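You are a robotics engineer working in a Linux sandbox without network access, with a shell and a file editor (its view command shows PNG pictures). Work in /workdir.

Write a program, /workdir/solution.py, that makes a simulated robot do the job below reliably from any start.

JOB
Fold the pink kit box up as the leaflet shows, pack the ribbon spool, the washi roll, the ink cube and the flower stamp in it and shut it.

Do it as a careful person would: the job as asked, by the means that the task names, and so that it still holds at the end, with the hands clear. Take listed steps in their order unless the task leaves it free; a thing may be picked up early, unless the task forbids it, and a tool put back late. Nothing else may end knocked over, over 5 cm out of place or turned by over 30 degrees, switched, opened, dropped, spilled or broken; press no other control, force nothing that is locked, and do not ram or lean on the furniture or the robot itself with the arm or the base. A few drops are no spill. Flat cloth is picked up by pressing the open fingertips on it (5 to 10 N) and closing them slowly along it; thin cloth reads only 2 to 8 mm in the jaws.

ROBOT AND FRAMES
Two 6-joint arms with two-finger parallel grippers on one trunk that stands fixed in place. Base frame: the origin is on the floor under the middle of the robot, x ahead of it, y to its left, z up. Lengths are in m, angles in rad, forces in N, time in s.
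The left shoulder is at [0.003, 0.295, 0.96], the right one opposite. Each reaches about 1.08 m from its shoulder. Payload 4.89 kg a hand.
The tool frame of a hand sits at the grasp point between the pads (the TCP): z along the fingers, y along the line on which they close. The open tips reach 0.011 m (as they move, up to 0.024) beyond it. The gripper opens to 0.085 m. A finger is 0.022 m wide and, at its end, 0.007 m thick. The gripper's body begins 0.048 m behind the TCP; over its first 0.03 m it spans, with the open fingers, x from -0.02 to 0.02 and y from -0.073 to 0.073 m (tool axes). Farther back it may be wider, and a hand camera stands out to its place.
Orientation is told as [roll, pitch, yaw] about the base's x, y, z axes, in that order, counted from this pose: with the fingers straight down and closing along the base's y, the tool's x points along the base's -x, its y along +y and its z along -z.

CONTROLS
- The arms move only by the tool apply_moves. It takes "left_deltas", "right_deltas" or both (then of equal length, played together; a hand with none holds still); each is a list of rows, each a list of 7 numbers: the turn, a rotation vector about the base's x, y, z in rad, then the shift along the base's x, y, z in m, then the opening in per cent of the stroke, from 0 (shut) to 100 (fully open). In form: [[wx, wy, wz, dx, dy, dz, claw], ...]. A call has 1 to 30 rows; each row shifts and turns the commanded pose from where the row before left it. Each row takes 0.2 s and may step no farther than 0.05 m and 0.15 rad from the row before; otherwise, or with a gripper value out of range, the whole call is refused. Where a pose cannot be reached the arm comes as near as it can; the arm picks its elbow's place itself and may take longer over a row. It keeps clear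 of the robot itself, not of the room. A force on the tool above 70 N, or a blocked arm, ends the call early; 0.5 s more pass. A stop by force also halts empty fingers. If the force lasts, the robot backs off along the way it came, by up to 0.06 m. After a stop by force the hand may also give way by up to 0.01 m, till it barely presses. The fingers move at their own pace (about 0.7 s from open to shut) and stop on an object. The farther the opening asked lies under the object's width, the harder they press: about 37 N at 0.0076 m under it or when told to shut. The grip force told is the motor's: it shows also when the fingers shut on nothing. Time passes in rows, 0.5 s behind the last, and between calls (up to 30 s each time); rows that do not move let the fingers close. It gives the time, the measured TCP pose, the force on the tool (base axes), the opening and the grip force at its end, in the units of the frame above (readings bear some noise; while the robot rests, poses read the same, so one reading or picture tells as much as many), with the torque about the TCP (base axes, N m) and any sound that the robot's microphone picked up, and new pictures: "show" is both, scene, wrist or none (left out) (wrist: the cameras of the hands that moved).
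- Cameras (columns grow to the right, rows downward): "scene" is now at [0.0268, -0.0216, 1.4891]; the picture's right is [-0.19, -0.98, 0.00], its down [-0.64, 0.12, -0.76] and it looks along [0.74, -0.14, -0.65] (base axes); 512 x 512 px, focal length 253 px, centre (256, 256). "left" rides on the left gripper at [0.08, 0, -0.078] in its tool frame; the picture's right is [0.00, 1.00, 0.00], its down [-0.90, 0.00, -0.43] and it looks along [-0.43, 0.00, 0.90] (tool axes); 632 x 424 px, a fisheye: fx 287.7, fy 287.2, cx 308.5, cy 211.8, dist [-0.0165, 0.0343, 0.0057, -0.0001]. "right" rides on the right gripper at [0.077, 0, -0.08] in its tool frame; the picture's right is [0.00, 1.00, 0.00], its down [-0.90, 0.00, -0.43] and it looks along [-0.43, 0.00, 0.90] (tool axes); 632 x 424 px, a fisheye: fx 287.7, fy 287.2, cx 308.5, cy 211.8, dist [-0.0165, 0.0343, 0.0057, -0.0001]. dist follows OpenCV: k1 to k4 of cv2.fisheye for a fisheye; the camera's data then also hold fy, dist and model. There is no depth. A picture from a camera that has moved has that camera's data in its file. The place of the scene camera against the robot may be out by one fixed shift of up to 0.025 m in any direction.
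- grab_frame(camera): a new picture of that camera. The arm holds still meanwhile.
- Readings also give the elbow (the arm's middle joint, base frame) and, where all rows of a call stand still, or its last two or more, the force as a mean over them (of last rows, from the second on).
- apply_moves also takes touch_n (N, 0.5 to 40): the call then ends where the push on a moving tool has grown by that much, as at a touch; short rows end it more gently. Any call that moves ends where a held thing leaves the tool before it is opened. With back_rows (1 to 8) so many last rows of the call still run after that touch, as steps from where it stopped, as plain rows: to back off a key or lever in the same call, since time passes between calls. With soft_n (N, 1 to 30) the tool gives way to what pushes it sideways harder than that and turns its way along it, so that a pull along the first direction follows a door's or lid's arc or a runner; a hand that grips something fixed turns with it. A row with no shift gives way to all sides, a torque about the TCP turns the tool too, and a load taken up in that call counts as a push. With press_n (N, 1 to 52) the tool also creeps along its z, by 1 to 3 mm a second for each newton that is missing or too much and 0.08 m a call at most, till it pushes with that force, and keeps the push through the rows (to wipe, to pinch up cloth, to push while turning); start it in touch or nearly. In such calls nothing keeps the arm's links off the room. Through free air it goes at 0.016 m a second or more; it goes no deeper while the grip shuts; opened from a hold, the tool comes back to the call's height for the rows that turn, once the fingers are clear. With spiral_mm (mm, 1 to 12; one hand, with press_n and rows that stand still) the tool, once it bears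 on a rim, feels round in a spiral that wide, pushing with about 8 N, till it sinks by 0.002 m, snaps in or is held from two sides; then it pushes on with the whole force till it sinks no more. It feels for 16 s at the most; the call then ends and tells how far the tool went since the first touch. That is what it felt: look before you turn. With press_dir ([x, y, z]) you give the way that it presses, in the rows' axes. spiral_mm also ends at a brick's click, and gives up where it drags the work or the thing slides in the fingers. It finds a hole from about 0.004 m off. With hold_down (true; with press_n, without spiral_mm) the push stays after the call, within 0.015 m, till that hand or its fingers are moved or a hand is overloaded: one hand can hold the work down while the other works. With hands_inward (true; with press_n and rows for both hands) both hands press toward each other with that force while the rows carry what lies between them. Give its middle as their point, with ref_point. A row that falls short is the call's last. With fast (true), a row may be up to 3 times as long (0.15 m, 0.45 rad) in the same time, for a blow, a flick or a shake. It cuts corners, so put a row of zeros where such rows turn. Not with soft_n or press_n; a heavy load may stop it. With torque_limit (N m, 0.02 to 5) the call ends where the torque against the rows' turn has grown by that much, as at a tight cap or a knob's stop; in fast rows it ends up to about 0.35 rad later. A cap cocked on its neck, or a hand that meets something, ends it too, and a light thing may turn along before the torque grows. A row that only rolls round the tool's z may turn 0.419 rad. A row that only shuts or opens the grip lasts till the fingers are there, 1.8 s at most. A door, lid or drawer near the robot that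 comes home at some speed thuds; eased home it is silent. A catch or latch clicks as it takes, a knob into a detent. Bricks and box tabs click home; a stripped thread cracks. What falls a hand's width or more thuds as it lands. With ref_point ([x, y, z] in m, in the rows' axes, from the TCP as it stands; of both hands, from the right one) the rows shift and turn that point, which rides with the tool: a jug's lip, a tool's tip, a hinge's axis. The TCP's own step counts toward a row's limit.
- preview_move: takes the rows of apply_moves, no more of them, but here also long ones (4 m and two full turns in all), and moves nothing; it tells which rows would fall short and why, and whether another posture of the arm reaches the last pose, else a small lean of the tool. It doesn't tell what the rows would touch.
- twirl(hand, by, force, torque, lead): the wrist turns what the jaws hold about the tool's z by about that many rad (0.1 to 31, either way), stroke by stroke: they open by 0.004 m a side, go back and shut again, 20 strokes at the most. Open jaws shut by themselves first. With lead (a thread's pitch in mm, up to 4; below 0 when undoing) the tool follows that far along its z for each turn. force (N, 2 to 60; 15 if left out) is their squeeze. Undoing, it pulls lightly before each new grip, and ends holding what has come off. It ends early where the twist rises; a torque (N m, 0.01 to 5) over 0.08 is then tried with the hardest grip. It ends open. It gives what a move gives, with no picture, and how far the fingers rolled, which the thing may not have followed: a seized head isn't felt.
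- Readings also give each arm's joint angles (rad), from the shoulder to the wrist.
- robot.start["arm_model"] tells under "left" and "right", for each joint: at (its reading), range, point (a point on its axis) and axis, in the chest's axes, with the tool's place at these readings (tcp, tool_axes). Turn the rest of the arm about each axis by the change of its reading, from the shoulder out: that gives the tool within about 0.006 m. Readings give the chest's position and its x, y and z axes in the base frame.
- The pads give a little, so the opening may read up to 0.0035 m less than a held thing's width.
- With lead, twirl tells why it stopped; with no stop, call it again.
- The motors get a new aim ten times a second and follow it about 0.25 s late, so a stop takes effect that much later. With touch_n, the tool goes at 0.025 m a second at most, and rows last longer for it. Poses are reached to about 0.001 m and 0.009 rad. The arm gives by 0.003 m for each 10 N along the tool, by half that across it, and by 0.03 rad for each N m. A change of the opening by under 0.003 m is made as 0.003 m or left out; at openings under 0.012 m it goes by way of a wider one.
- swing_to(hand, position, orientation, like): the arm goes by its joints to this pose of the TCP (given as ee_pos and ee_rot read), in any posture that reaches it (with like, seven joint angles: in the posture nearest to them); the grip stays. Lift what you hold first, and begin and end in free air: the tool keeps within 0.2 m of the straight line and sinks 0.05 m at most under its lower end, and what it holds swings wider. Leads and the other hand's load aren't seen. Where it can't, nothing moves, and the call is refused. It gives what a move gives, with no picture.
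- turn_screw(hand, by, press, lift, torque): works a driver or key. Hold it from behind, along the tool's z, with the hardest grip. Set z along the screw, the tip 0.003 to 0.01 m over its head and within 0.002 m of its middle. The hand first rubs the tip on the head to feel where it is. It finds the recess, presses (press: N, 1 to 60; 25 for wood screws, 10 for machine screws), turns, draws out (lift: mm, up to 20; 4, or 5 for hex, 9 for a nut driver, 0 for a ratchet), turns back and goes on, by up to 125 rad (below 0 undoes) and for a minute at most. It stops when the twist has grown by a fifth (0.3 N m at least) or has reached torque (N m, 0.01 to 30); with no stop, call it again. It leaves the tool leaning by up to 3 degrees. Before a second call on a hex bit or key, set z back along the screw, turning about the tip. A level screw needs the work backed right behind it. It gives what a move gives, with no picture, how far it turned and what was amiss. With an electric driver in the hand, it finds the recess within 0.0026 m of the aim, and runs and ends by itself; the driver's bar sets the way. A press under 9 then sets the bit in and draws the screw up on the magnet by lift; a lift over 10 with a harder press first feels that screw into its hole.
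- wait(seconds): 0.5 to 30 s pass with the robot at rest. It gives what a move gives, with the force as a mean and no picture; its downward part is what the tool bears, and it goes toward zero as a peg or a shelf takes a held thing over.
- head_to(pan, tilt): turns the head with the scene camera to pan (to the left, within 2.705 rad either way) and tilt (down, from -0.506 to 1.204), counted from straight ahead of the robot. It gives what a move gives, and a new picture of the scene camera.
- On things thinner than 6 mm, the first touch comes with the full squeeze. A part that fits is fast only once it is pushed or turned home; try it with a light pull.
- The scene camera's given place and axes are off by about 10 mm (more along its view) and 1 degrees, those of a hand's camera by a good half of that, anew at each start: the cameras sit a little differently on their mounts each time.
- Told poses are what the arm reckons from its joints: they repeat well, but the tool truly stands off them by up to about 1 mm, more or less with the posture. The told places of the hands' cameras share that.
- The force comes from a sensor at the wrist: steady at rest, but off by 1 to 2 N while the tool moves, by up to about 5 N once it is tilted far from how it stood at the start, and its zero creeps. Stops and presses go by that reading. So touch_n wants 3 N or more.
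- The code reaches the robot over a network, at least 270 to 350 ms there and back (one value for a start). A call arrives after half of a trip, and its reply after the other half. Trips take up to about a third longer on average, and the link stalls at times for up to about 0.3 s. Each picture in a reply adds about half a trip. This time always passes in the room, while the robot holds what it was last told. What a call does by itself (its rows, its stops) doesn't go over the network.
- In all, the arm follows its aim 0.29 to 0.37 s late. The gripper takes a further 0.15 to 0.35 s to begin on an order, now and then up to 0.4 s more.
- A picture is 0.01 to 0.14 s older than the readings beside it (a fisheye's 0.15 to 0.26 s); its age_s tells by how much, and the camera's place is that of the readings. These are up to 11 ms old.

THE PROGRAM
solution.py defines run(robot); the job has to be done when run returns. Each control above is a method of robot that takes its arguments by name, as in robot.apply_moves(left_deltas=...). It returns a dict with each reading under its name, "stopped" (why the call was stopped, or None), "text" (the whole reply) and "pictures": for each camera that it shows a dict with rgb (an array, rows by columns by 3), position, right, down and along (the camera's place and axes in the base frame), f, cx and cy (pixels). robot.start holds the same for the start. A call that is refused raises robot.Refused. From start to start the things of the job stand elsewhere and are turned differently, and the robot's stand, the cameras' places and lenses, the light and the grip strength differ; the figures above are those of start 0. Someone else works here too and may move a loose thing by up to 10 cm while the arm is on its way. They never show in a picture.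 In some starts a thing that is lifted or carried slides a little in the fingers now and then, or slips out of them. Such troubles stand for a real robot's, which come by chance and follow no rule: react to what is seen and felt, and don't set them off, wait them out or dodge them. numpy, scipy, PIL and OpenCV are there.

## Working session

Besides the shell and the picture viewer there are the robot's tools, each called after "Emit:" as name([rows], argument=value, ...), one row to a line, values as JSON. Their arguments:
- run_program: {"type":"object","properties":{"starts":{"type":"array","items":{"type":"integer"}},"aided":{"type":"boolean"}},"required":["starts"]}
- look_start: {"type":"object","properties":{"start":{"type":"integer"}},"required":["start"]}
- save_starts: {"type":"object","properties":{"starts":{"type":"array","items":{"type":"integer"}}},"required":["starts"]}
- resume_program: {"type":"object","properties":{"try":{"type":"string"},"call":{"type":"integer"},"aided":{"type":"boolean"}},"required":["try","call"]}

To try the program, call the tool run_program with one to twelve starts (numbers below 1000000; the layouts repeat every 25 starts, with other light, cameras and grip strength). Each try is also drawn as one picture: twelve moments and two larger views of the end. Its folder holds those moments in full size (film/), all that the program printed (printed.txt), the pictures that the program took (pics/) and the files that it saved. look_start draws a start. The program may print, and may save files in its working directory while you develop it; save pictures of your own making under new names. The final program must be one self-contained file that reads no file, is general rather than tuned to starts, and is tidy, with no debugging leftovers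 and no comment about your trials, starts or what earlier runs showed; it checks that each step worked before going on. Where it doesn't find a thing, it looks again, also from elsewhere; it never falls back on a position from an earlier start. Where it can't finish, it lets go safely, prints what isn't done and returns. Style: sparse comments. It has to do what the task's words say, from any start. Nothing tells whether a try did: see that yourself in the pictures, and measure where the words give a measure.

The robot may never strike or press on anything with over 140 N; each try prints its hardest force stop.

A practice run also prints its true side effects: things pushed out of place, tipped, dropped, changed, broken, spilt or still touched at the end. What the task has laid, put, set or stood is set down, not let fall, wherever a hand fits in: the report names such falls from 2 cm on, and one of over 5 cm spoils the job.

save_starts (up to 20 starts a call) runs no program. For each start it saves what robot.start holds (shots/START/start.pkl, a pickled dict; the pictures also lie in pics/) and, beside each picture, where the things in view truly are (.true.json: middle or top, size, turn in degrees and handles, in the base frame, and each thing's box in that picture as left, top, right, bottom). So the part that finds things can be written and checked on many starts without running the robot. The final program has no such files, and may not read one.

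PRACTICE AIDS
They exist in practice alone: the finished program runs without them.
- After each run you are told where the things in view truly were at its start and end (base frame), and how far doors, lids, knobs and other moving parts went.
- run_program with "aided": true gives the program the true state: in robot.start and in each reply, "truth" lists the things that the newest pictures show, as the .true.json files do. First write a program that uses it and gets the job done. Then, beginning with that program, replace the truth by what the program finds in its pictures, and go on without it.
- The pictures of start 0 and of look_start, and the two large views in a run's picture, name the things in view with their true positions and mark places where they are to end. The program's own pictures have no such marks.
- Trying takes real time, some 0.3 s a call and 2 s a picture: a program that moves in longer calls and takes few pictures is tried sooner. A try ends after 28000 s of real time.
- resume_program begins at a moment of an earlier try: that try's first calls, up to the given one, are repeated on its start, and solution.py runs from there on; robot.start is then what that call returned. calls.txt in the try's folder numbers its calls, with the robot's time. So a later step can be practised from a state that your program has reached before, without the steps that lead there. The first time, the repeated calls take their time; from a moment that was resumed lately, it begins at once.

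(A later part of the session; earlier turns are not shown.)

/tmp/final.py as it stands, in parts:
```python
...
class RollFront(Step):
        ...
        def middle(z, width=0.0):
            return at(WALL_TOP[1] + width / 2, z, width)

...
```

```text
truly, at the start (base frame, m): pink kit box middle [0.774, -0.039, 0.741], turned 6.0 degrees; ribbon spool middle [0.708, -0.409, 0.754], turned 121.0 degrees; pink kit box inside top [0.774, -0.038, 0.743], turned 6.0 degrees; washi roll middle [0.672, -0.342, 0.752], turned 121.0 degrees; ink cube middle [0.784, -0.368, 0.754], turned 116.0 degrees; flower stamp middle [0.749, -0.303, 0.754], turned 116.0 degrees; pink kit box left back ear middle [0.66, 0.04, 0.741], turned to 0.0 degrees (shut 90.0, open 0.0); pink kit box left lid wing middle [0.662, 0.129, 0.741], turned to 0.0 degrees (shut 90.0, open 0.0); pink kit box left side middle [0.669, -0.05, 0.741], turned to -0.0 degrees (shut 90.0, open 0.0); goods tray middle [0.728, -0.355, 0.746], turned 118.0 degrees; pink kit box back wall middle [0.765, 0.051, 0.741], turned to -0.0 degrees (shut 90.0, open 0.0); pink kit box lid middle [0.757, 0.136, 0.741], turned to -0.0 degrees (shut 90.0, open 0.0); pink kit box left front ear middle [0.678, -0.142, 0.741], turned to -0.0 degrees (shut 90.0, open 0.0); pink kit box lid flap middle [0.749, 0.216, 0.741], turned to 0.0 degrees (shut 90.0, open 0.0); pink kit box front wall middle [0.783, -0.13, 0.741], turned to -0.0 degrees (shut 90.0, open 0.0); pink kit box right lid wing middle [0.851, 0.148, 0.741], turned to 0.0 degrees (shut 90.0, open 0.0)
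truly, at the end (base frame, m): pink kit box inside top [0.688, -0.013, 0.743], turned -13.0 degrees; pink kit box wall top middle [0.673, -0.076, 0.789], turned to 90.7 degrees (shut 90.0, open 0.0); goods tray middle [0.728, -0.355, 0.746], turned 118.0 degrees; pink kit box front wall middle [0.672, -0.079, 0.766], turned to 89.4 degrees (shut 90.0, open 0.0); pink kit box inner wall middle [0.674, -0.072, 0.766], turned to 88.5 degrees (shut 90.0, open 0.0); pink kit box lid flap middle [0.675, -0.068, 0.771], turned to 87.4 degrees (shut 90.0, open 0.0); pink kit box left lid wing middle [0.613, 0.007, 0.772], turned to 89.4 degrees (shut 90.0, open 0.0); pink kit box left side middle [0.608, 0.004, 0.766], turned to 89.5 degrees (shut 90.0, open 0.0); pink kit box back wall middle [0.703, 0.052, 0.766], turned to 87.3 degrees (shut 90.0, open 0.0); pink kit box lid middle [0.689, -0.007, 0.79], turned to 92.1 degrees (shut 90.0, open 0.0); pink kit box right side middle [0.767, -0.033, 0.766], turned to 89.5 degrees (shut 90.0, open 0.0)
truly, parts that move: pink kit box left back ear turns from 90 (shut) to 0 (open) degrees: 0 at the start, -14.6 to 148.8 on the way, 89.4 at the end; pink kit box left lid wing turns from 90 (shut) to 0 (open) degrees: 0 at the start, 0 to 153.7 on the way, 89.4 at the end; pink kit box left side turns from 90 (shut) to 0 (open) degrees: -0 at the start, -0 to 141.5 on the way, 89.5 at the end; pink kit box back wall turns from 90 (shut) to 0 (open) degrees: -0 at the start, -6.1 to 90.5 on the way, 87.3 at the end; pink kit box lid turns from 90 (shut) to 0 (open) degrees: -0 at the start, -0.2 to 92.3 on the way, 92.1 at the end; pink kit box left front ear turns from 90 (shut) to 0 (open) degrees: -0 at the start, -14.6 to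 149.1 on the way, 89.6 at the end; pink kit box lid flap turns from 90 (shut) to 0 (open) degrees: 0 at the start, 0 to 126.6 on the way, 87.4 at the end; pink kit box front wall turns from 90 (shut) to 0 (open) degrees: -0 at the start, -3.5 to 91.3 on the way, 89.4 at the end

start 313: the program ran to its end; ended at 880 s after 313 calls; force stops 0; side effects: none; picture: runs/032_start313/film.png
truly, at the start (base frame, m): pink kit box middle [0.778, -0.013, 0.741], turned -136.0 degrees; ribbon spool middle [0.881, -0.339, 0.754], turned 15.0 degrees; pink kit box inside top [0.779, -0.014, 0.743], turned -136.0 degrees; washi roll middle [0.955, -0.323, 0.752], turned 15.0 degrees; ink cube middle [0.899, -0.423, 0.754], turned 10.0 degrees; flower stamp middle [0.972, -0.408, 0.754], turned 10.0 degrees; pink kit box inner wall middle [0.676, 0.091, 0.741], turned to 0.0 degrees (shut 90.0, open 0.0); pink kit box wall top middle [0.695, 0.071, 0.741], turned to -0.0 degrees (shut 90.0, open 0.0); pink kit box right front ear middle [0.637, -0.021, 0.741], turned to -0.0 degrees (shut 90.0, open 0.0); pink kit box front wall middle [0.714, 0.052, 0.741], turned to -0.0 degrees (shut 90.0, open 0.0); pink kit box left front ear middle [0.788, 0.127, 0.741], turned to -0.0 degrees (shut 90.0, open 0.0); pink kit box right side middle [0.702, -0.087, 0.741], turned to -0.0 degrees (shut 90.0, open 0.0); pink kit box right back ear middle [0.765, -0.151, 0.741], turned to 0.0 degrees (shut 90.0, open 0.0); pink kit box right lid wing middle [0.835, -0.208, 0.741], turned to 0.0 degrees (shut 90.0, open 0.0); pink kit box left side middle [0.853, 0.061, 0.741], turned to -0.0 degrees (shut 90.0, open 0.0)
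truly, at the end (base frame, m): pink kit box middle [0.744, -0.007, 0.741], turned -168.0 degrees; pink kit box right back ear middle [0.703, -0.081, 0.766], turned to 89.4 degrees (shut 90.0, open 0.0); pink kit box right lid wing middle [0.669, -0.027, 0.772], turned to 89.6 degrees (shut 90.0, open 0.0); pink kit box wall top middle [0.731, 0.055, 0.789], turned to 90.6 degrees (shut 90.0, open 0.0); pink kit box right side middle [0.664, -0.024, 0.766], turned to 89.5 degrees (shut 90.0, open 0.0); pink kit box front wall middle [0.73, 0.058, 0.766], turned to 89.4 degrees (shut 90.0, open 0.0); pink kit box inner wall middle [0.732, 0.051, 0.766], turned to 88.6 degrees (shut 90.0, open 0.0); pink kit box back wall middle [0.758, -0.074, 0.766], turned to 87.3 degrees (shut 90.0, open 0.0); pink kit box lid middle [0.745, -0.014, 0.79], turned to 92.2 degrees (shut 90.0, open 0.0); pink kit box left back ear middle [0.81, -0.058, 0.766], turned to 89.4 degrees (shut 90.0, open 0.0)
truly, parts that move: pink kit box inner wall turns from 90 (shut) to 0 (open) degrees: 0 at the start, 0 to 107.8 on the way, 88.6 at the end; pink kit box wall top turns from 90 (shut) to 0 (open) degrees: -0 at the start, -0.2 to 98.2 on the way, 90.6 at the end; pink kit box right front ear turns from 90 (shut) to 0 (open) degrees: -0 at the start, -5 to 147.7 on the way, 89.6 at the end; pink kit box front wall turns from 90 (shut) to 0 (open) degrees: -0 at the start, -1.6 to 91.6 on the way, 89.4 at the end; pink kit box left front ear turns from 90 (shut) to 0 (open) degrees: -0 at the start, -11 to 149.5 on the way, 89.6 at the end; pink kit box right side turns from 90 (shut) to 0 (open) degrees: -0 at the start, -0 to 136.9 on the way, 89.5 at the end; pink kit box right back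 ear turns from 90 (shut) to 0 (open) degrees: 0 at the start, -4.9 to 146.9 on the way, 89.4 at the end; pink kit box right lid wing turns from 90 (shut) to 0 (open) degrees: 0 at the start, 0 to 151.8 on the way, 89.6 at the end

start 316: the program ran to its end; ended at 854 s after 306 calls; force stops 0; side effects: none; picture: runs/032_start316/film.png
truly, at the start (base frame, m): pink kit box middle [0.744, -0.14, 0.741], turned -11.0 degrees; ribbon spool middle [0.822, -0.528, 0.754], turned -139.0 degrees; pink kit box inside top [0.744, -0.138, 0.743], turned -11.0 degrees; washi roll middle [0.763, -0.575, 0.752], turned -139.0 degrees; ink cube middle [0.769, -0.461, 0.754], turned -144.0 degrees; flower stamp middle [0.711, -0.507, 0.754], turned -144.0 degrees; pink kit box left back ear middle [0.658, -0.031, 0.741], turned to 0.0 degrees (shut 90.0, open 0.0); pink kit box left lid wing middle [0.686, 0.055, 0.741], turned to 0.0 degrees (shut 90.0, open 0.0); pink kit box left side middle [0.64, -0.119, 0.741], turned to -0.0 degrees (shut 90.0, open 0.0); pink kit box back wall middle [0.762, -0.051, 0.741], turned to -0.0 degrees (shut 90.0, open 0.0); pink kit box lid middle [0.779, 0.033, 0.741], turned to -0.0 degrees (shut 90.0, open 0.0); goods tray middle [0.766, -0.518, 0.746], turned -142.0 degrees; pink kit box lid flap middle [0.795, 0.112, 0.741], turned to 0.0 degrees (shut 90.0, open 0.0); pink kit box left front ear middle [0.622, -0.21, 0.741], turned to -0.0 degrees (shut 90.0, open 0.0); pink kit box right lid wing middle [0.872, 0.017, 0.741], turned to 0.0 degrees (shut 90.0, open 0.0); pink kit box right back ear middle [0.865, -0.072, 0.741], turned to 0.0 degrees (shut 90.0, open 0.0)
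truly, at the end (base frame, m): pink kit box inside top [0.672, -0.024, 0.743], turned 1.0 degrees; pink kit box wall top middle [0.673, -0.09, 0.789], turned to 90.9 degrees (shut 90.0, open 0.0); pink kit box front wall middle [0.673, -0.093, 0.766], turned to 89.4 degrees (shut 90.0, open 0.0); pink kit box lid flap middle [0.673, -0.081, 0.77], turned to 87.0 degrees (shut 90.0, open 0.0); pink kit box inner wall middle [0.673, -0.086, 0.766], turned to 88.3 degrees (shut 90.0, open 0.0); pink kit box left side middle [0.591, -0.027, 0.766], turned to 89.5 degrees (shut 90.0, open 0.0); pink kit box left lid wing middle [0.596, -0.023, 0.772], turned to 91.8 degrees (shut 90.0, open 0.0); pink kit box back wall middle [0.671, 0.042, 0.766], turned to 87.4 degrees (shut 90.0, open 0.0); pink kit box lid middle [0.672, -0.019, 0.79], turned to 92.6 degrees (shut 90.0, open 0.0); pink kit box right side middle [0.754, -0.025, 0.766], turned to 89.5 degrees (shut 90.0, open 0.0); goods tray middle [0.765, -0.518, 0.746], turned -142.0 degrees
truly, parts that move: pink kit box left back ear turns from 90 (shut) to 0 (open) degrees: 0 at the start, -13.1 to 146.9 on the way, 89.4 at the end; pink kit box left lid wing turns from 90 (shut) to 0 (open) degrees: 0 at the start, 0 to 155.6 on the way, 91.8 at the end; pink kit box left side turns from 90 (shut) to 0 (open) degrees: -0 at the start, -0 to 140.8 on the way, 89.5 at the end; pink kit box back wall turns from 90 (shut) to 0 (open) degrees: -0 at the start, -0.2 to 90.5 on the way, 87.4 at the end; pink kit box lid turns from 90 (shut) to 0 (open) degrees: -0 at the start, -0.3 to 92.6 on the way, 92.6 at the end; pink kit box lid flap turns from 90 (shut) to 0 (open) degrees: 0 at the start, 0 to 129 on the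 way, 87 at the end; pink kit box left front ear turns from 90 (shut) to 0 (open) degrees: -0 at the start, -13.1 to 148.3 on the way, 89.6 at the end; pink kit box right lid wing turns from 90 (shut) to 0 (open) degrees: 0 at the start, 0 to 153.1 on the way, 89.9 at the end

start 317: the program ran to its end; ended at 900 s after 327 calls; force stops 0; side effects: none; picture: runs/032_start317/film.png
truly, at the start (base frame, m): pink kit box middle [0.838, -0.164, 0.741], turned 17.0 degrees; ribbon spool middle [0.753, -0.528, 0.754], turned 123.0 degrees; pink kit box inside top [0.837, -0.163, 0.743], turned 17.0 degrees; washi roll middle [0.715, -0.463, 0.752], turned 123.0 degrees; ink cube middle [0.828, -0.485, 0.754], turned 118.0 degrees; flower stamp middle [0.79, -0.421, 0.754], turned 118.0 degrees; pink kit box left lid wing middle [0.695, -0.02, 0.741], turned to 0.0 degrees (shut 90.0, open 0.0); pink kit box left back ear middle [0.711, -0.108, 0.741], turned to 0.0 degrees (shut 90.0, open 0.0); pink kit box lid flap middle [0.764, 0.082, 0.741], turned to 0.0 degrees (shut 90.0, open 0.0); pink kit box lid middle [0.787, 0.005, 0.741], turned to -0.0 degrees (shut 90.0, open 0.0); goods tray middle [0.771, -0.474, 0.746], turned 120.0 degrees; pink kit box left side middle [0.736, -0.194, 0.741], turned to -0.0 degrees (shut 90.0, open 0.0); pink kit box back wall middle [0.812, -0.077, 0.741], turned to -0.0 degrees (shut 90.0, open 0.0); pink kit box right lid wing middle [0.877, 0.035, 0.741], turned to 0.0 degrees (shut 90.0, open 0.0)
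truly, at the end (base frame, m): pink kit box inside top [0.694, -0.014, 0.743], turned -12.0 degrees; pink kit box wall top middle [0.68, -0.078, 0.79], turned to 89.9 degrees (shut 90.0, open 0.0); pink kit box front wall middle [0.68, -0.081, 0.766], turned to 89.4 degrees (shut 90.0, open 0.0); pink kit box lid flap middle [0.682, -0.07, 0.772], turned to 87.6 degrees (shut 90.0, open 0.0); pink kit box inner wall middle [0.681, -0.074, 0.766], turned to 89.2 degrees (shut 90.0, open 0.0); pink kit box left lid wing middle [0.619, 0.004, 0.772], turned to 89.7 degrees (shut 90.0, open 0.0); pink kit box left side middle [0.613, 0.001, 0.766], turned to 89.5 degrees (shut 90.0, open 0.0); pink kit box back wall middle [0.707, 0.051, 0.766], turned to 87.3 degrees (shut 90.0, open 0.0); pink kit box lid middle [0.695, -0.009, 0.79], turned to 91.9 degrees (shut 90.0, open 0.0); goods tray middle [0.771, -0.474, 0.746], turned 120.0 degrees; pink kit box right side middle [0.773, -0.032, 0.766], turned to 89.5 degrees (shut 90.0, open 0.0)
truly, parts that move: pink kit box left lid wing turns from 90 (shut) to 0 (open) degrees: 0 at the start, 0 to 152 on the way, 89.7 at the end; pink kit box left back ear turns from 90 (shut) to 0 (open) degrees: 0 at the start, -6.2 to 147 on the way, 89.4 at the end; pink kit box lid flap turns from 90 (shut) to 0 (open) degrees: 0 at the start, 0 to 129.7 on the way, 87.6 at the end; pink kit box lid turns from 90 (shut) to 0 (open) degrees: -0 at the start, -0.1 to 92.3 on the way, 91.9 at the end; pink kit box left side turns from 90 (shut) to 0 (open) degrees: -0 at the start, -0 to 137.5 on the way, 89.5 at the end; pink kit box back wall turns from 90 (shut) to 0 (open) degrees: -0 at the start, -1 to 90.5 on the way, 87.3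 at the end; pink kit box right lid wing turns from 90 (shut) to 0 (open) degrees: 0 at the start, 0 to 145.8 on the way, 87.7 at the end; pink kit box left front ear turns from 90 (shut) to 0 (open) degrees: -0 at the start, -6.2 to 147.3 on the way, 89.6 at the end

start 320: the program ran to its end; ended at 916 s after 315 calls; force stops 0; side effects: none; picture: runs/032_start320/film.png
truly, at the start (base frame, m): pink kit box middle [0.817, -0.006, 0.741], turned -15.0 degrees; ribbon spool middle [0.902, -0.388, 0.754], turned -133.0 degrees; pink kit box inside top [0.817, -0.004, 0.743], turned -15.0 degrees; washi roll middle [0.847, -0.441, 0.752], turned -133.0 degrees; ink cube middle [0.842, -0.326, 0.754], turned -139.0 degrees; flower stamp middle [0.789, -0.377, 0.754], turned -139.0 degrees; pink kit box left side middle [0.715, 0.022, 0.741], turned to -0.0 degrees (shut 90.0, open 0.0); pink kit box left front ear middle [0.691, -0.067, 0.741], turned to -0.0 degrees (shut 90.0, open 0.0); pink kit box left back ear middle [0.739, 0.109, 0.741], turned to 0.0 degrees (shut 90.0, open 0.0); pink kit box left lid wing middle [0.773, 0.192, 0.741], turned to 0.0 degrees (shut 90.0, open 0.0); pink kit box front wall middle [0.793, -0.094, 0.741], turned to -0.0 degrees (shut 90.0, open 0.0); pink kit box back wall middle [0.841, 0.082, 0.741], turned to -0.0 degrees (shut 90.0, open 0.0); pink kit box wall top middle [0.786, -0.12, 0.741], turned to -0.0 degrees (shut 90.0, open 0.0); pink kit box inner wall middle [0.778, -0.146, 0.741], turned to 0.0 degrees (shut 90.0, open 0.0); goods tray middle [0.845, -0.383, 0.746], turned -136.0 degrees
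truly, at the end (base frame, m): pink kit box inside top [0.738, -0.012, 0.743], turned -14.0 degrees; pink kit box wall top middle [0.722, -0.075, 0.79], turned to 90.6 degrees (shut 90.0, open 0.0); pink kit box front wall middle [0.722, -0.078, 0.766], turned to 89.4 degrees (shut 90.0, open 0.0); pink kit box inner wall middle [0.723, -0.071, 0.766], turned to 88.6 degrees (shut 90.0, open 0.0); pink kit box left lid wing middle [0.664, 0.009, 0.772], turned to 89.4 degrees (shut 90.0, open 0.0); pink kit box lid flap middle [0.724, -0.067, 0.77], turned to 87.2 degrees (shut 90.0, open 0.0); pink kit box left side middle [0.658, 0.006, 0.766], turned to 89.5 degrees (shut 90.0, open 0.0); pink kit box back wall middle [0.754, 0.052, 0.766], turned to 87.3 degrees (shut 90.0, open 0.0); pink kit box lid middle [0.739, -0.006, 0.79], turned to 92.4 degrees (shut 90.0, open 0.0); goods tray middle [0.845, -0.383, 0.746], turned -136.0 degrees
truly, parts that move: pink kit box left side turns from 90 (shut) to 0 (open) degrees: -0 at the start, -0 to 142 on the way, 89.5 at the end; pink kit box left front ear turns from 90 (shut) to 0 (open) degrees: -0 at the start, -16.5 to 149.3 on the way, 89.6 at the end; pink kit box left back ear turns from 90 (shut) to 0 (open) degrees: 0 at the start, -16.5 to 146.9 on the way, 89.4 at the end; pink kit box left lid wing turns from 90 (shut) to 0 (open) degrees: 0 at the start, 0 to 153.8 on the way, 89.4 at the end; pink kit box front wall turns from 90 (shut) to 0 (open) degrees: -0 at the start, -0.5 to 92.3 on the way, 89.4 at the end; pink kit box back wall turns from 90 (shut) to 0 (open) degrees: -0 at the start, -0.2 to 90.5 on the way, 87.3 at the end; pink kit box wall top turns from 90 (shut) to 0 (open) degrees: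 -0 at the start, -0.7 to 98.8 on the way, 90.6 at the end; pink kit box inner wall turns from 90 (shut) to 0 (open) degrees: 0 at the start, -1.6 to 109.2 on the way, 88.6 at the end

start 321: the program ran to its end; ended at 1035 s after 375 calls; force stops 0; side effects: none; picture: runs/032_start321/film.png
truly, at the start (base frame, m): pink kit box middle [0.757, -0.007, 0.741], turned -60.0 degrees; ribbon spool middle [0.802, -0.352, 0.754], turned -159.0 degrees; pink kit box inside top [0.759, -0.006, 0.743], turned -60.0 degrees; washi roll middle [0.73, -0.377, 0.752], turned -159.0 degrees; ink cube middle [0.774, -0.271, 0.754], turned -164.0 degrees; flower stamp middle [0.704, -0.295, 0.754], turned -164.0 degrees; pink kit box left front ear middle [0.625, 0.039, 0.741], turned to -0.0 degrees (shut 90.0, open 0.0); pink kit box left side middle [0.705, 0.085, 0.741], turned to -0.0 degrees (shut 90.0, open 0.0); pink kit box front wall middle [0.678, -0.052, 0.741], turned to -0.0 degrees (shut 90.0, open 0.0); pink kit box wall top middle [0.655, -0.065, 0.741], turned to -0.0 degrees (shut 90.0, open 0.0); pink kit box inner wall middle [0.631, -0.079, 0.741], turned to -0.0 degrees (shut 90.0, open 0.0); pink kit box left back ear middle [0.783, 0.129, 0.741], turned to 0.0 degrees (shut 90.0, open 0.0); pink kit box back wall middle [0.836, 0.038, 0.741], turned to -0.0 degrees (shut 90.0, open 0.0); pink kit box right front ear middle [0.729, -0.144, 0.741], turned to -0.0 degrees (shut 90.0, open 0.0); pink kit box right side middle [0.809, -0.099, 0.741], turned to -0.0 degrees (shut 90.0, open 0.0); pink kit box left lid wing middle [0.866, 0.164, 0.741], turned to 0.0 degrees (shut 90.0, open 0.0)
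truly, at the end (base frame, m): pink kit box inside top [0.672, -0.012, 0.743], turned 0.0 degrees; pink kit box wall top middle [0.672, -0.077, 0.79], turned to 90.2 degrees (shut 90.0, open 0.0); pink kit box front wall middle [0.672, -0.081, 0.766], turned to 89.4 degrees (shut 90.0, open 0.0); pink kit box lid flap middle [0.672, -0.069, 0.77], turned to 87.1 degrees (shut 90.0, open 0.0); pink kit box inner wall middle [0.672, -0.073, 0.766], turned to 89.0 degrees (shut 90.0, open 0.0); pink kit box back wall middle [0.672, 0.054, 0.766], turned to 87.3 degrees (shut 90.0, open 0.0); pink kit box left side middle [0.59, -0.014, 0.766], turned to 89.5 degrees (shut 90.0, open 0.0); pink kit box left lid wing middle [0.595, -0.01, 0.772], turned to 90.1 degrees (shut 90.0, open 0.0); goods tray middle [0.752, -0.325, 0.746], turned -161.0 degrees; pink kit box lid middle [0.672, -0.007, 0.79], turned to 92.4 degrees (shut 90.0, open 0.0); pink kit box right lid wing middle [0.749, -0.009, 0.772], turned to 89.1 degrees (shut 90.0, open 0.0); pink kit box right side middle [0.754, -0.013, 0.766], turned to 89.5 degrees (shut 90.0, open 0.0)
truly, parts that move: pink kit box left front ear turns from 90 (shut) to 0 (open) degrees: -0 at the start, -12.8 to 149.1 on the way, 89.6 at the end; pink kit box left side turns from 90 (shut) to 0 (open) degrees: -0 at the start, -0 to 140.7 on the way, 89.5 at the end; pink kit box front wall turns from 90 (shut) to 0 (open) degrees: -0 at the start, -0.3 to 93 on the way, 89.4 at the end; pink kit box wall top turns from 90 (shut) to 0 (open) degrees: -0 at the start, -0.5 to 97.3 on the way, 90.2 at the end; pink kit box inner wall turns from 90 (shut) to 0 (open) degrees: -0 at the start, -1.6 to 108.9 on the way, 89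 at the end; pink kit box left back ear turns from 90 (shut) to 0 (open) degrees: 0 at the start, -12.8 to 147 on the way, 89.4 at the end; pink kit box back wall turns from 90 (shut) to 0 (open) degrees: -0 at the start, -0.6 to 90.5 on the way, 87.3 at the end; pink kit box right front ear turns from 90 (shut) to 0 (open) degrees: -0 at the start, -7.8 to 149.4 on the way, 89.6 at the end
```

```bash
cd /workdir && cp solution.py old/solution_032.py && ls runs/032_start307 runs/032_start307/pics | tr '\n' ' ' | cut -c1-1200; cat runs/032_*/printed.txt | head; cat mont.py
```

```text
runs/032_start307: calls.txt film film.png pics printed.txt solution.py  runs/032_start307/pics: 000_left.json 000_left.png 000_right.json 000_right.png 000_scene.json 000_scene.png 001_scene.json 001_scene.png 005_right.json 005_right.png 007_right.json 007_right.png 010_right.json 010_right.png 013_right.json 013_right.png 019_left.json 019_left.png 021_left.json 021_left.png 024_left.json 024_left.png 027_left.json 027_left.png 035_scene.json 035_scene.png 038_right.json 038_right.png 041_right.json 041_right.png 057_left.json 057_left.png 063_right.json 063_right.png 066_right.json 066_right.png 082_left.json 082_left.png 085_right.json 085_right.png 089_right.json 089_right.png 098_left.json 098_left.png 107_left.json 107_left.png 110_right.json 110_right.png 114_right.json 114_right.png 122_left.json 122_left.png 131_left.json 131_left.png 136_left.json 136_left.png 143_left.json 143_left.png 146_right.json 146_right.png 151_left.json 151_left.png 167_left.json 167_left.png 188_left.json 188_left.png 191_right.json 191_right.png 194_right.json 194_right.png 197_left.json 197_left.png 213_left.json 213_left.png 224_left.json 224_left.png 229_left.json 229_left.png 237_left.jso
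import sys,cv2,numpy as np
out,cols,scale=sys.argv[1],int(sys.argv[2]),float(sys.argv[3]); ims=[]
for f in sys.argv[4:]:
    im=cv2.imread(f); im=cv2.resize(im,None,fx=scale,fy=scale,interpolation=cv2.INTER_AREA if scale<1 else cv2.INTER_CUBIC)
    cv2.putText(im,'/'.join(f.split('/')[-3::2])[-26:],(3,14),0,0.45,(0,255,255),1); ims.append(im)
h=max(i.shape[0] for i in ims); w=max(i.shape[1] for i in ims)
ims=[np.pad(i,((0,h-i.shape[0]),(0,w-i.shape[1]),(0,0))) for i in ims]
while len(ims)%cols: ims.append(ims[0]*0)
cv2.imwrite(out,np.vstack([np.hstack(ims[i:i+cols]) for i in range(0,len(ims),cols)]))
```

```bash
cd /workdir && cat > ends.py <<'E'
"""For each try of a run: the look after packing and the last look, cropped to the middle."""
import sys,glob,cv2,numpy as np
ims=[]
for d in sorted(glob.glob(f'runs/{sys.argv[1]}_*')):
    fs=sorted(f for f in glob.glob(d+'/pics/*.png') if 'scene' not in f)
    k=int(sys.argv[2]) if len(sys.argv)>2 else -4
    for f in (fs[k],fs[-1]):
        im=cv2.imread(f)[20:280,170:450].copy(); cv2.putText(im,d[-3:]+' '+f.split('/')[-1][:-4],(3,14),0,.45,(0,255,255),1); ims.append(im)
while len(ims)%6: ims.append(ims[0]*0)
cv2.imwrite('v.png',np.vstack([np.hstack(ims[i:i+6]) for i in range(0,len(ims),6)]))
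E
python3 ends.py 032
```

```text
(no output)
```

View /workdir/v.png

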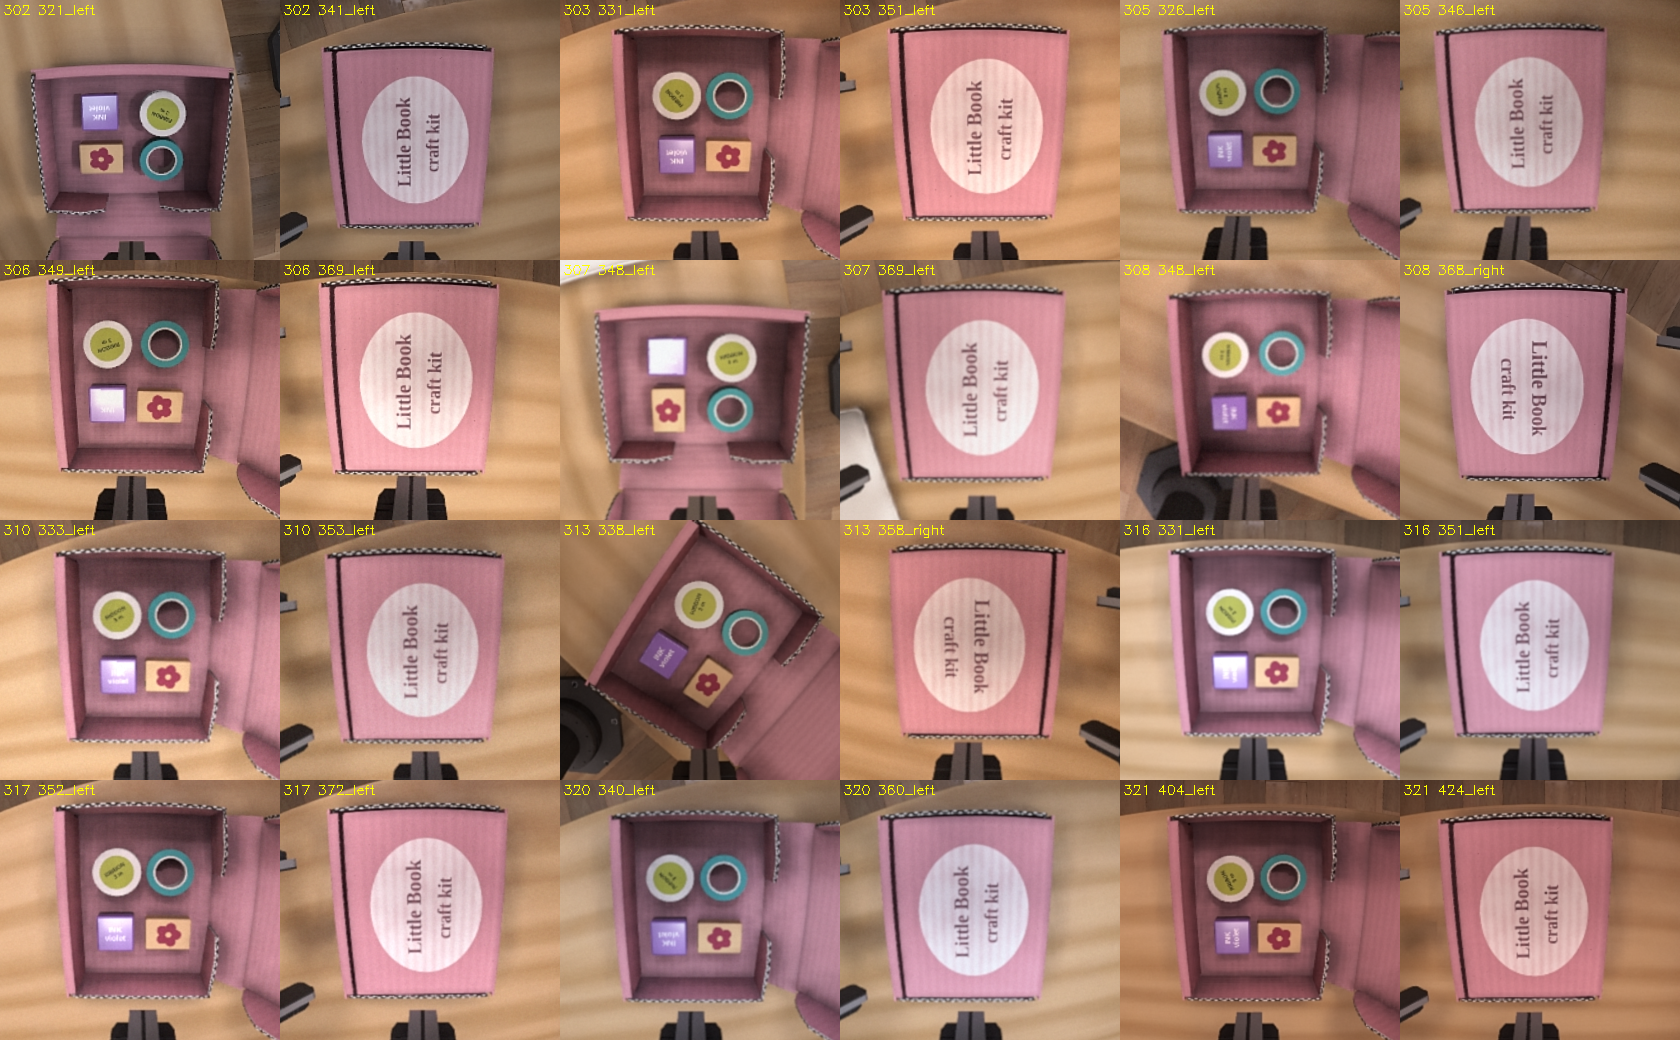

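```bash
cd /workdir && ls pics | head -30; ls runs | head -5; ls runs/00[12]_*/ runs/00[12]_*/pics | head -60
```

```text
003_start10
004_start10
005_start10
006_start10
006_start12ls: cannot access 'runs/00[12]_*/': No such file or directory
ls: cannot access 'runs/00[12]_*/pics': No such file or directory
```

```bash
cd /workdir && ls runs/003_start10 runs/003_start10/pics | tr '\n' ' ' | cut -c1-900; echo; ls runs/004_start10 | tr '\n' ' '; find . -iname '*leaf*' | head; cat ex/e1.py | head -30
```

```text
runs/003_start10: calls.txt film film.png pics printed.txt solution.py  runs/003_start10/pics: 000_left.json 000_left.png 000_right.json 000_right.png 000_scene.json 000_scene.png 002_left.json 002_left.png 003_left.json 003_left.png 005_left.json 005_left.png 006_left.json 006_left.png 007_left.json 007_left.png 010_left.json 010_left.png 010_scene.json 010_scene.png 011_left.json 011_left.png 012_left.json 012_left.png 013_left.json 013_left.png 013_scene.json 013_scene.png 

calls.txt film film.png pics printed.txt solution.py def run(robot):
    b=Bot(robot)
    B=b.truth['pink kit box']; c=np.array(B['centre'][:2]+[0.74]); Q=Rz(rad(B['yaw']))
    def pose(tip,z,y):
        R=Q@frame(z,y); return c+Q@np.array(tip)/1000-R[:,2]*TIP,R
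    def rep(tag,h):
        p,R=b.meas(h); print(tag,'t',b.st['time'],'tip',(Q.T@(p+R[:,2]*TIP-c)*1000).round(1),'F',b.st[h+'_wrist_force'],'other',b.st[('left' if h=='right' else 'right')+'_wrist_force'],b.angles())
    zr=[0.1,0.55,-1]
    b.go('right',[pose([20,-20,100],zr,[0,1,0])+(0,),pose([20,-20,12],zr,[0,1,0])]); rep('above','right')
    r=b.go('right',[b.cmd['right']],press_n=10,hold_down=True,press_dir=[0,0,-1]); rep('hold','right'); print(r['text'])
    zl=[0,0,-1]; yl=[-1,0,0]
    b.go('left',[pose([-145,20,150],zl,yl)+(0,),pose([-145,20,6],zl,yl)],show='both'); rep('down','left')
    r=b.go('left',[pose([-145,20,-5],zl,yl)],step=0.0005,touch_n=3); rep('touch','left'); print(r['text'])
    p,R=b.meas('left'); z0=(p+R[:,2]*TIP-c)[2]*1000+1.0
    b.go('left',[pose([-145,20,z0],zl,yl)]); rep('up','left')
    r=b.go('left',[pose([-131,20,z0],zl,yl)],step=0.0005,touch_n=3); rep('edge','left')
    p,R=b.meas('left'); x0=(Q.T@(p+R[:,2]*TIP-c))[0]*1000
    for a in (5,10,20,30,45,60):
        b.go('left',[pose([x0+48*(1-np.cos(rad(a)))+0.3,20,z0+48*np.sin(rad(a))*(1 if a<25 else 0.7)],zl,yl)],step=0.002,show='both'); rep('lift%d'%a,'left')
    for x in (-100,-92,-85,-78):
        b.go('left',[pose([x,20,35],zl,yl)],step=0.003,show='scene'); rep('push','left')
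        b.go('left',[pose([-135,20,35],zl,yl)],step=0.01,show='both'); rep('back','left')
    for t in (5,20):
        b.take(robot.wait(seconds=t)); b.take(robot.grab_frame(camera='left')); rep('wait','left')
```

```bash
cd /workdir && python3 mont.py v.png 3 0.8 runs/003_start10/pics/00[23567]_left.png runs/003_start10/pics/01[012]_left.png
```

```text
(no output)
```

View /workdir/v.png

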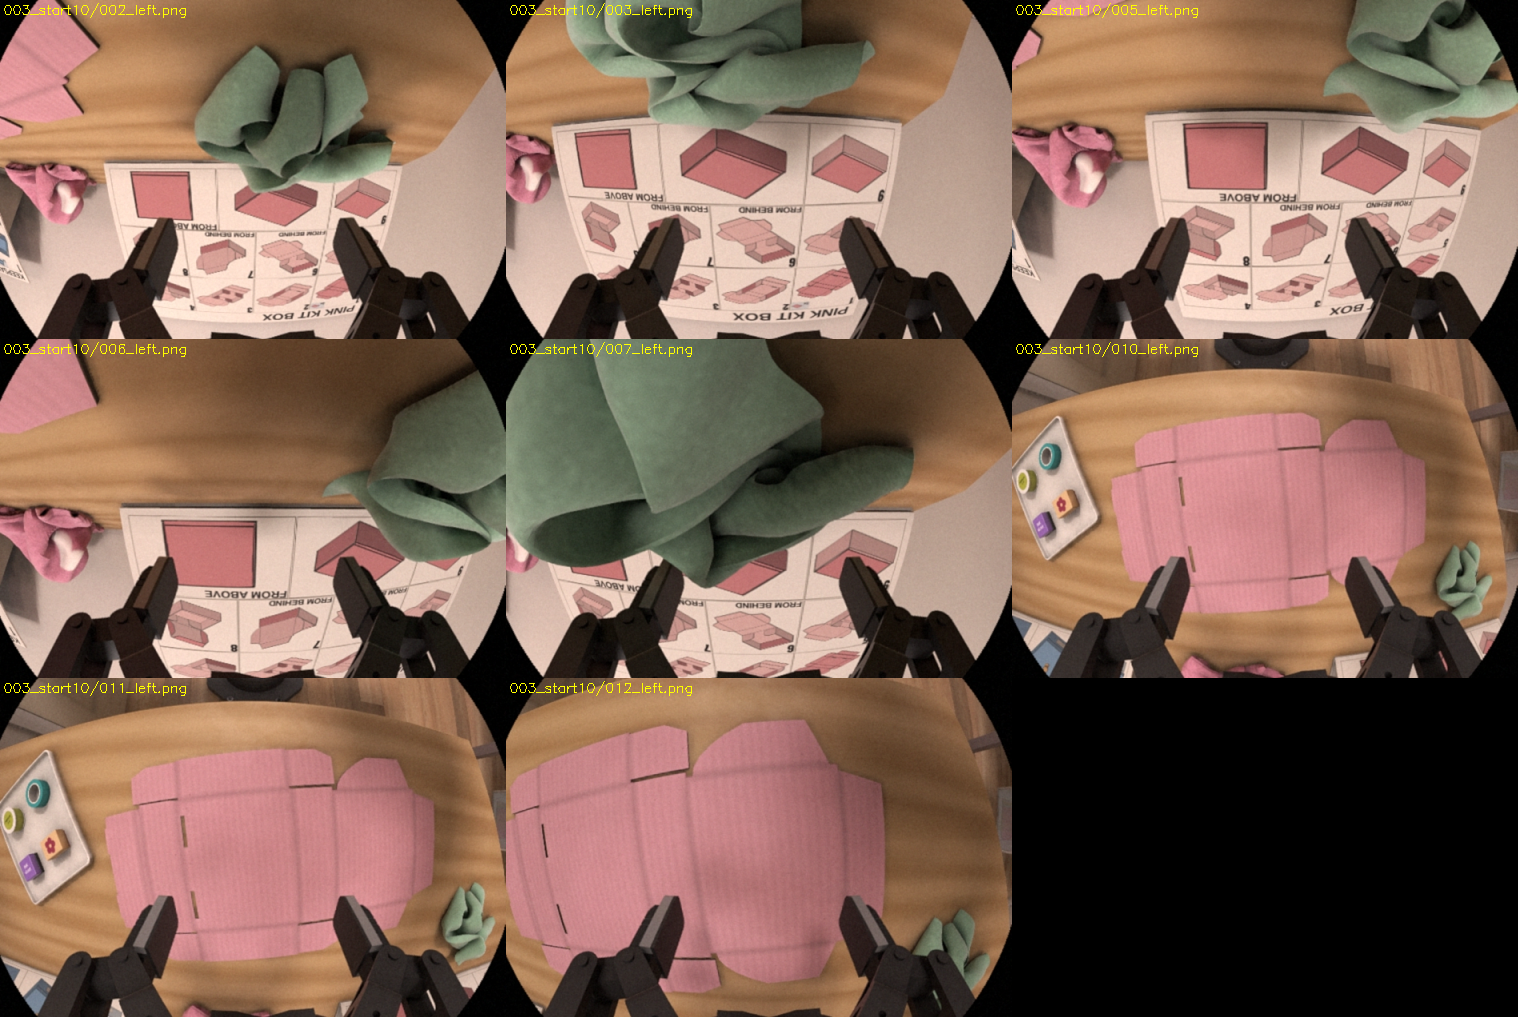

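```bash
cd /workdir && python3 - <<'E'
import cv2,numpy as np
a=[cv2.imread(f'runs/003_start10/pics/00{i}_left.png')[120:424,40:600][::-1,::-1] for i in (3,5)]
cv2.imwrite('v.png',cv2.resize(np.vstack(a),None,fx=2.2,fy=2.2,interpolation=cv2.INTER_CUBIC))
E
```

```text
(no output)
```

View /workdir/v.png

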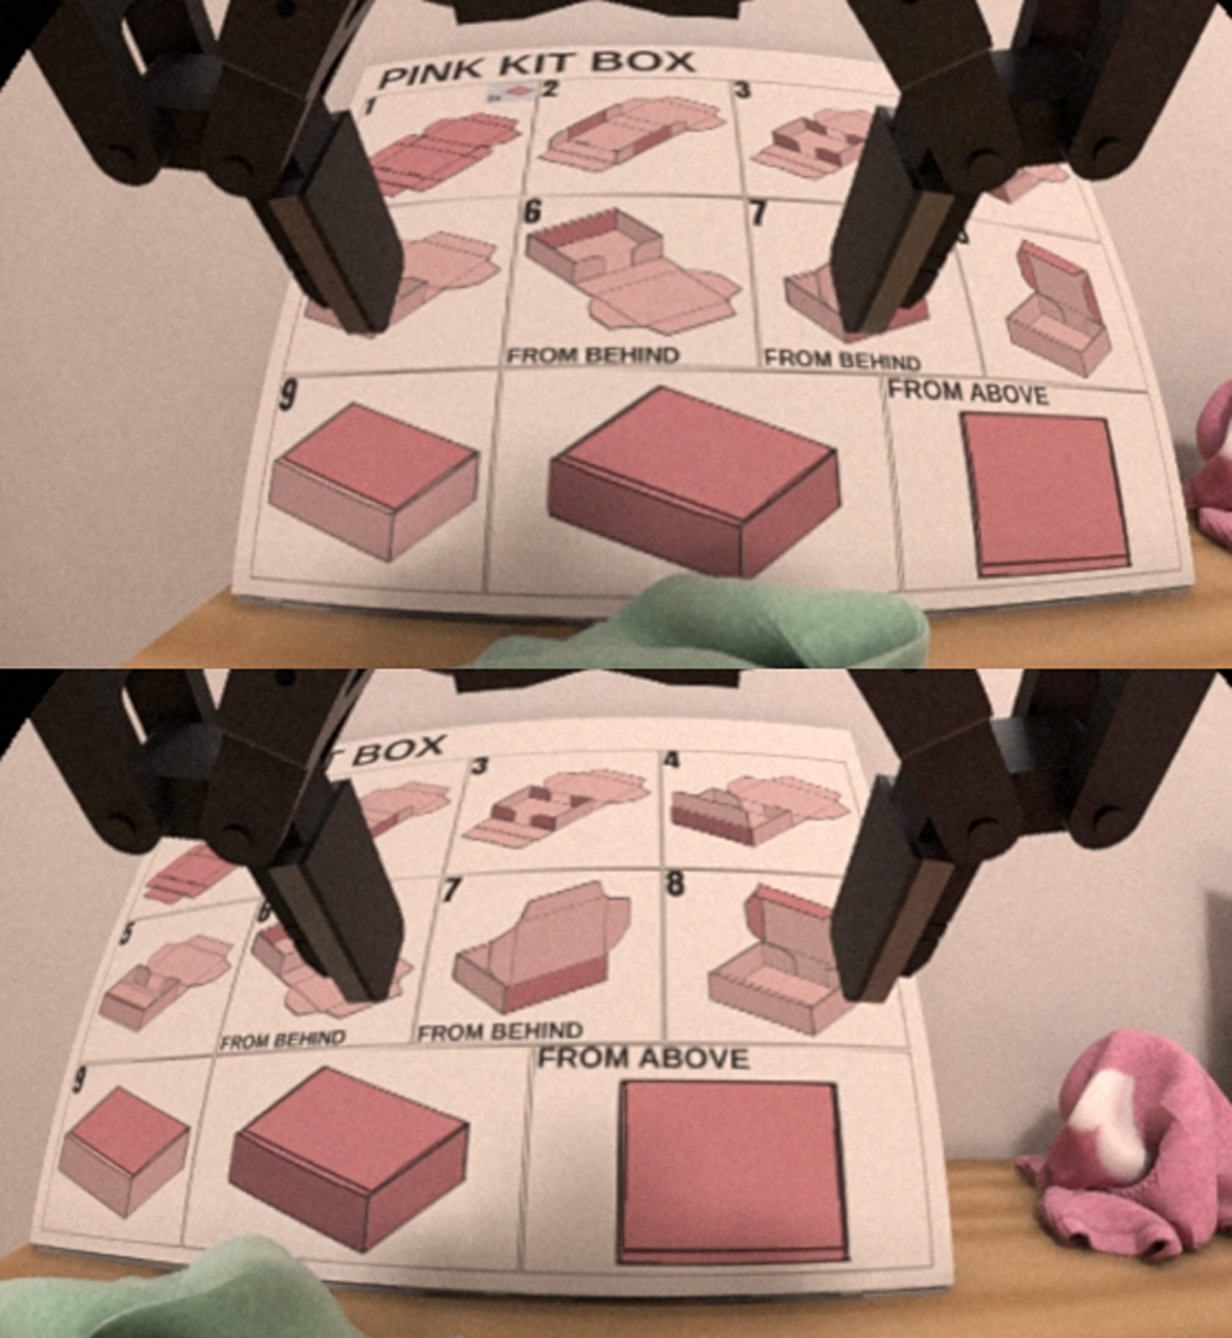

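```bash
cd /workdir && grep -h -E '^== .*(flap|wing)' runs/031_*/log.txt | grep -v tuck | sed -E 's/== t[0-9]+ //; s/array//; s/ +/ /g' | sort | cut -c1-100 | head -40; grep -h 'swept' runs/031_start26[124]/log.txt | sed -E 's/ +/ /g' | cut -c1-200
```

```text
fold a wing of the lid left -0.0015 ((-30, 130, 2.8), ([3.14, 0.55, 0. ]))
fold a wing of the lid left 0.001 ((-30, 130, 2.8), ([ 4.71, 0.55, -0.7 ]))
fold a wing of the lid left 0.001 ((-30, 130, 2.8), ([ 4.71, 0.55, -0.7 ]))
fold a wing of the lid left 0.007 ((-30, 130, 2.8), ([3.14, 0.55, 0. ]))
fold a wing of the lid left 0.0071 ((-30, 130, 2.8), ([4.71, 0.55, 3.14]))
fold a wing of the lid left 0.0071 ((-30, 130, 2.8), ([4.71, 0.55, 3.14]))
fold a wing of the lid left 0.0071 ((-30, 130, 2.8), ([4.71, 0.55, 3.14]))
fold a wing of the lid left 0.0071 ((-30, 130, 2.8), ([4.71, 0.55, 3.14]))
fold a wing of the lid left 0.0071 ((-30, 130, 2.8), ([4.71, 0.55, 3.14]))
fold a wing of the lid left 0.0071 ((-30, 130, 2.8), ([4.71, 0.55, 3.14]))
fold a wing of the lid left 0.0071 ((-30, 130, 2.8), ([4.71, 0.55, 3.14]))
fold a wing of the lid left 0.0071 ((-30, 130, 2.8), ([4.71, 0.55, 3.14]))
fold a wing of the lid left 0.0071 ((-30, 130, 2.8), ([4.71, 0.55, 3.14]))
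fold a wing of the lid left 0.0071 ((30, 130, 2.8), ([4.71, 0.55, 3.14]))
fold a wing of the lid left 0.0071 ((30, 130, 2.8), ([4.71, 0.55, 3.14]))
fold a wing of the lid left 0.0071 ((30, 130, 2.8), ([4.71, 0.55, 3.14]))
fold a wing of the lid left 0.0071 ((30, 130, 2.8), ([4.71, 0.55, 3.14]))
fold a wing of the lid left 0.0071 ((30, 130, 2.8), ([4.71, 0.55, 3.14]))
fold a wing of the lid left 0.0071 ((30, 130, 2.8), ([4.71, 0.55, 3.14]))
fold a wing of the lid left 0.0071 ((30, 130, 2.8), ([4.71, 0.55, 3.14]))
fold a wing of the lid left 0.0071 ((30, 130, 2.8), ([4.71, 0.55, 3.14]))
fold a wing of the lid left 0.0071 ((30, 130, 2.8), ([4.71, 0.55, 3.14]))
fold a wing of the lid right 0.0071 ((-30, 130, 2.8), ([4.71, 0.55, 3.14]))
fold a wing of the lid right 0.0071 ((30, 130, 2.8), ([4.71, 0.55, 3.14]))
fold the lid's flap left 0.0061 ((30, 130, 2.8), ([4.71, 0.55, 0. ]))
fold the lid's flap left 0.0061 ((30, 130, 2.8), ([4.71, 0.55, 0. ]))
fold the lid's flap left 0.0061 ((30, 130, 2.8), ([4.71, 0.55, 3.14]))
fold the lid's flap left 0.0061 ((30, 130, 2.8), ([4.71, 0.55, 3.14]))
fold the lid's flap left 0.0101 ((-30, 130, 2.8), ([4.71, 0.55, 3.14]))
fold the lid's flap left 0.0101 ((-30, 130, 2.8), ([4.71, 0.55, 3.14]))
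fold the lid's flap left 0.0101 ((-30, 130, 2.8), ([4.71, 0.55, 3.14]))
fold the lid's flap left 0.0101 ((-30, 130, 2.8), ([4.71, 0.55, 3.14]))
fold the lid's flap left 0.0101 ((-30, 130, 2.8), ([4.71, 0.55, 3.14]))
fold the lid's flap left 0.0101 ((-30, 130, 2.8), ([4.71, 0.55, 3.14]))
fold the lid's flap left 0.0111 ((30, 130, 2.8), ([4.71, 0.55, 3.14]))
fold the lid's flap right 0.0101 ((-30, 130, 2.8), ([4.71, 0.55, 3.14]))
 #220 t649 l swept tcp[ -1. 36. 159.] e[-0.6 -0. 0.2] F[-0.7 0.9 1.2] w0.0/33 | fr=90 in=89 Lfe=90 Lw=89 Ls=89 lid=27 flap=75 Rfe=90 Rw=91 top=90 box [0. 1. 4.] 0 t3
 #299 t866 l swept tcp[-0. 42. 68.] e[-0.3 -0. -0.3] F[-1.8 0.9 1.9] w85.3/0 | bk=90 fr=89 in=89 Lbe=90 Lfe=90 Lw=89 lid=61 flap=74 Rbe=90 Rfe=90 Rw=91 top=90 box [ 1. -0. 1.] 0 t0
 #209 t585 l swept tcp[ 0. 35. 159.] e[ 0.4 -0.7 -0. ] F[0.9 0.9 0.3] w0.0/28 | fr=90 in=88 Lfe=91 Lw=89 Ls=89 lid=27 flap=74 Rfe=91 Rw=89 top=91 box [-1. -1. 4.] 0 t3
 #288 t796 l swept tcp[ 0. 43. 69.] e[0. 0.8 0.8] F[1. 1.4 0.7] w85.1/1 | bk=90 fr=89 in=88 Lbe=90 Lfe=90 lid=60 flap=74 Rbe=90 Rfe=90 top=91 box [ 1. -1. 1.] 0 t0
 #215 t618 l swept tcp[ -0. 37. 158.] e[-0.1 1. -0.5] F[2. 3.7 1.7] w0.0/27 | fr=90 in=89 Lfe=90 Lw=90 Ls=89 lid=27 flap=77 Rfe=90 Rw=89 top=90 box [-1. 0. 4.] -0 t3
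 #294 t833 l swept tcp[ 0. 42. 69.] e[0.1 0.1 0.9] F[2.2 4.2 1. ] w85.1/0 | bk=90 fr=89 in=89 Lbe=90 Lfe=90 lid=59 flap=76 Rbe=90 Rfe=90 top=90 box [-0. -0. 1.] -0 t0
```

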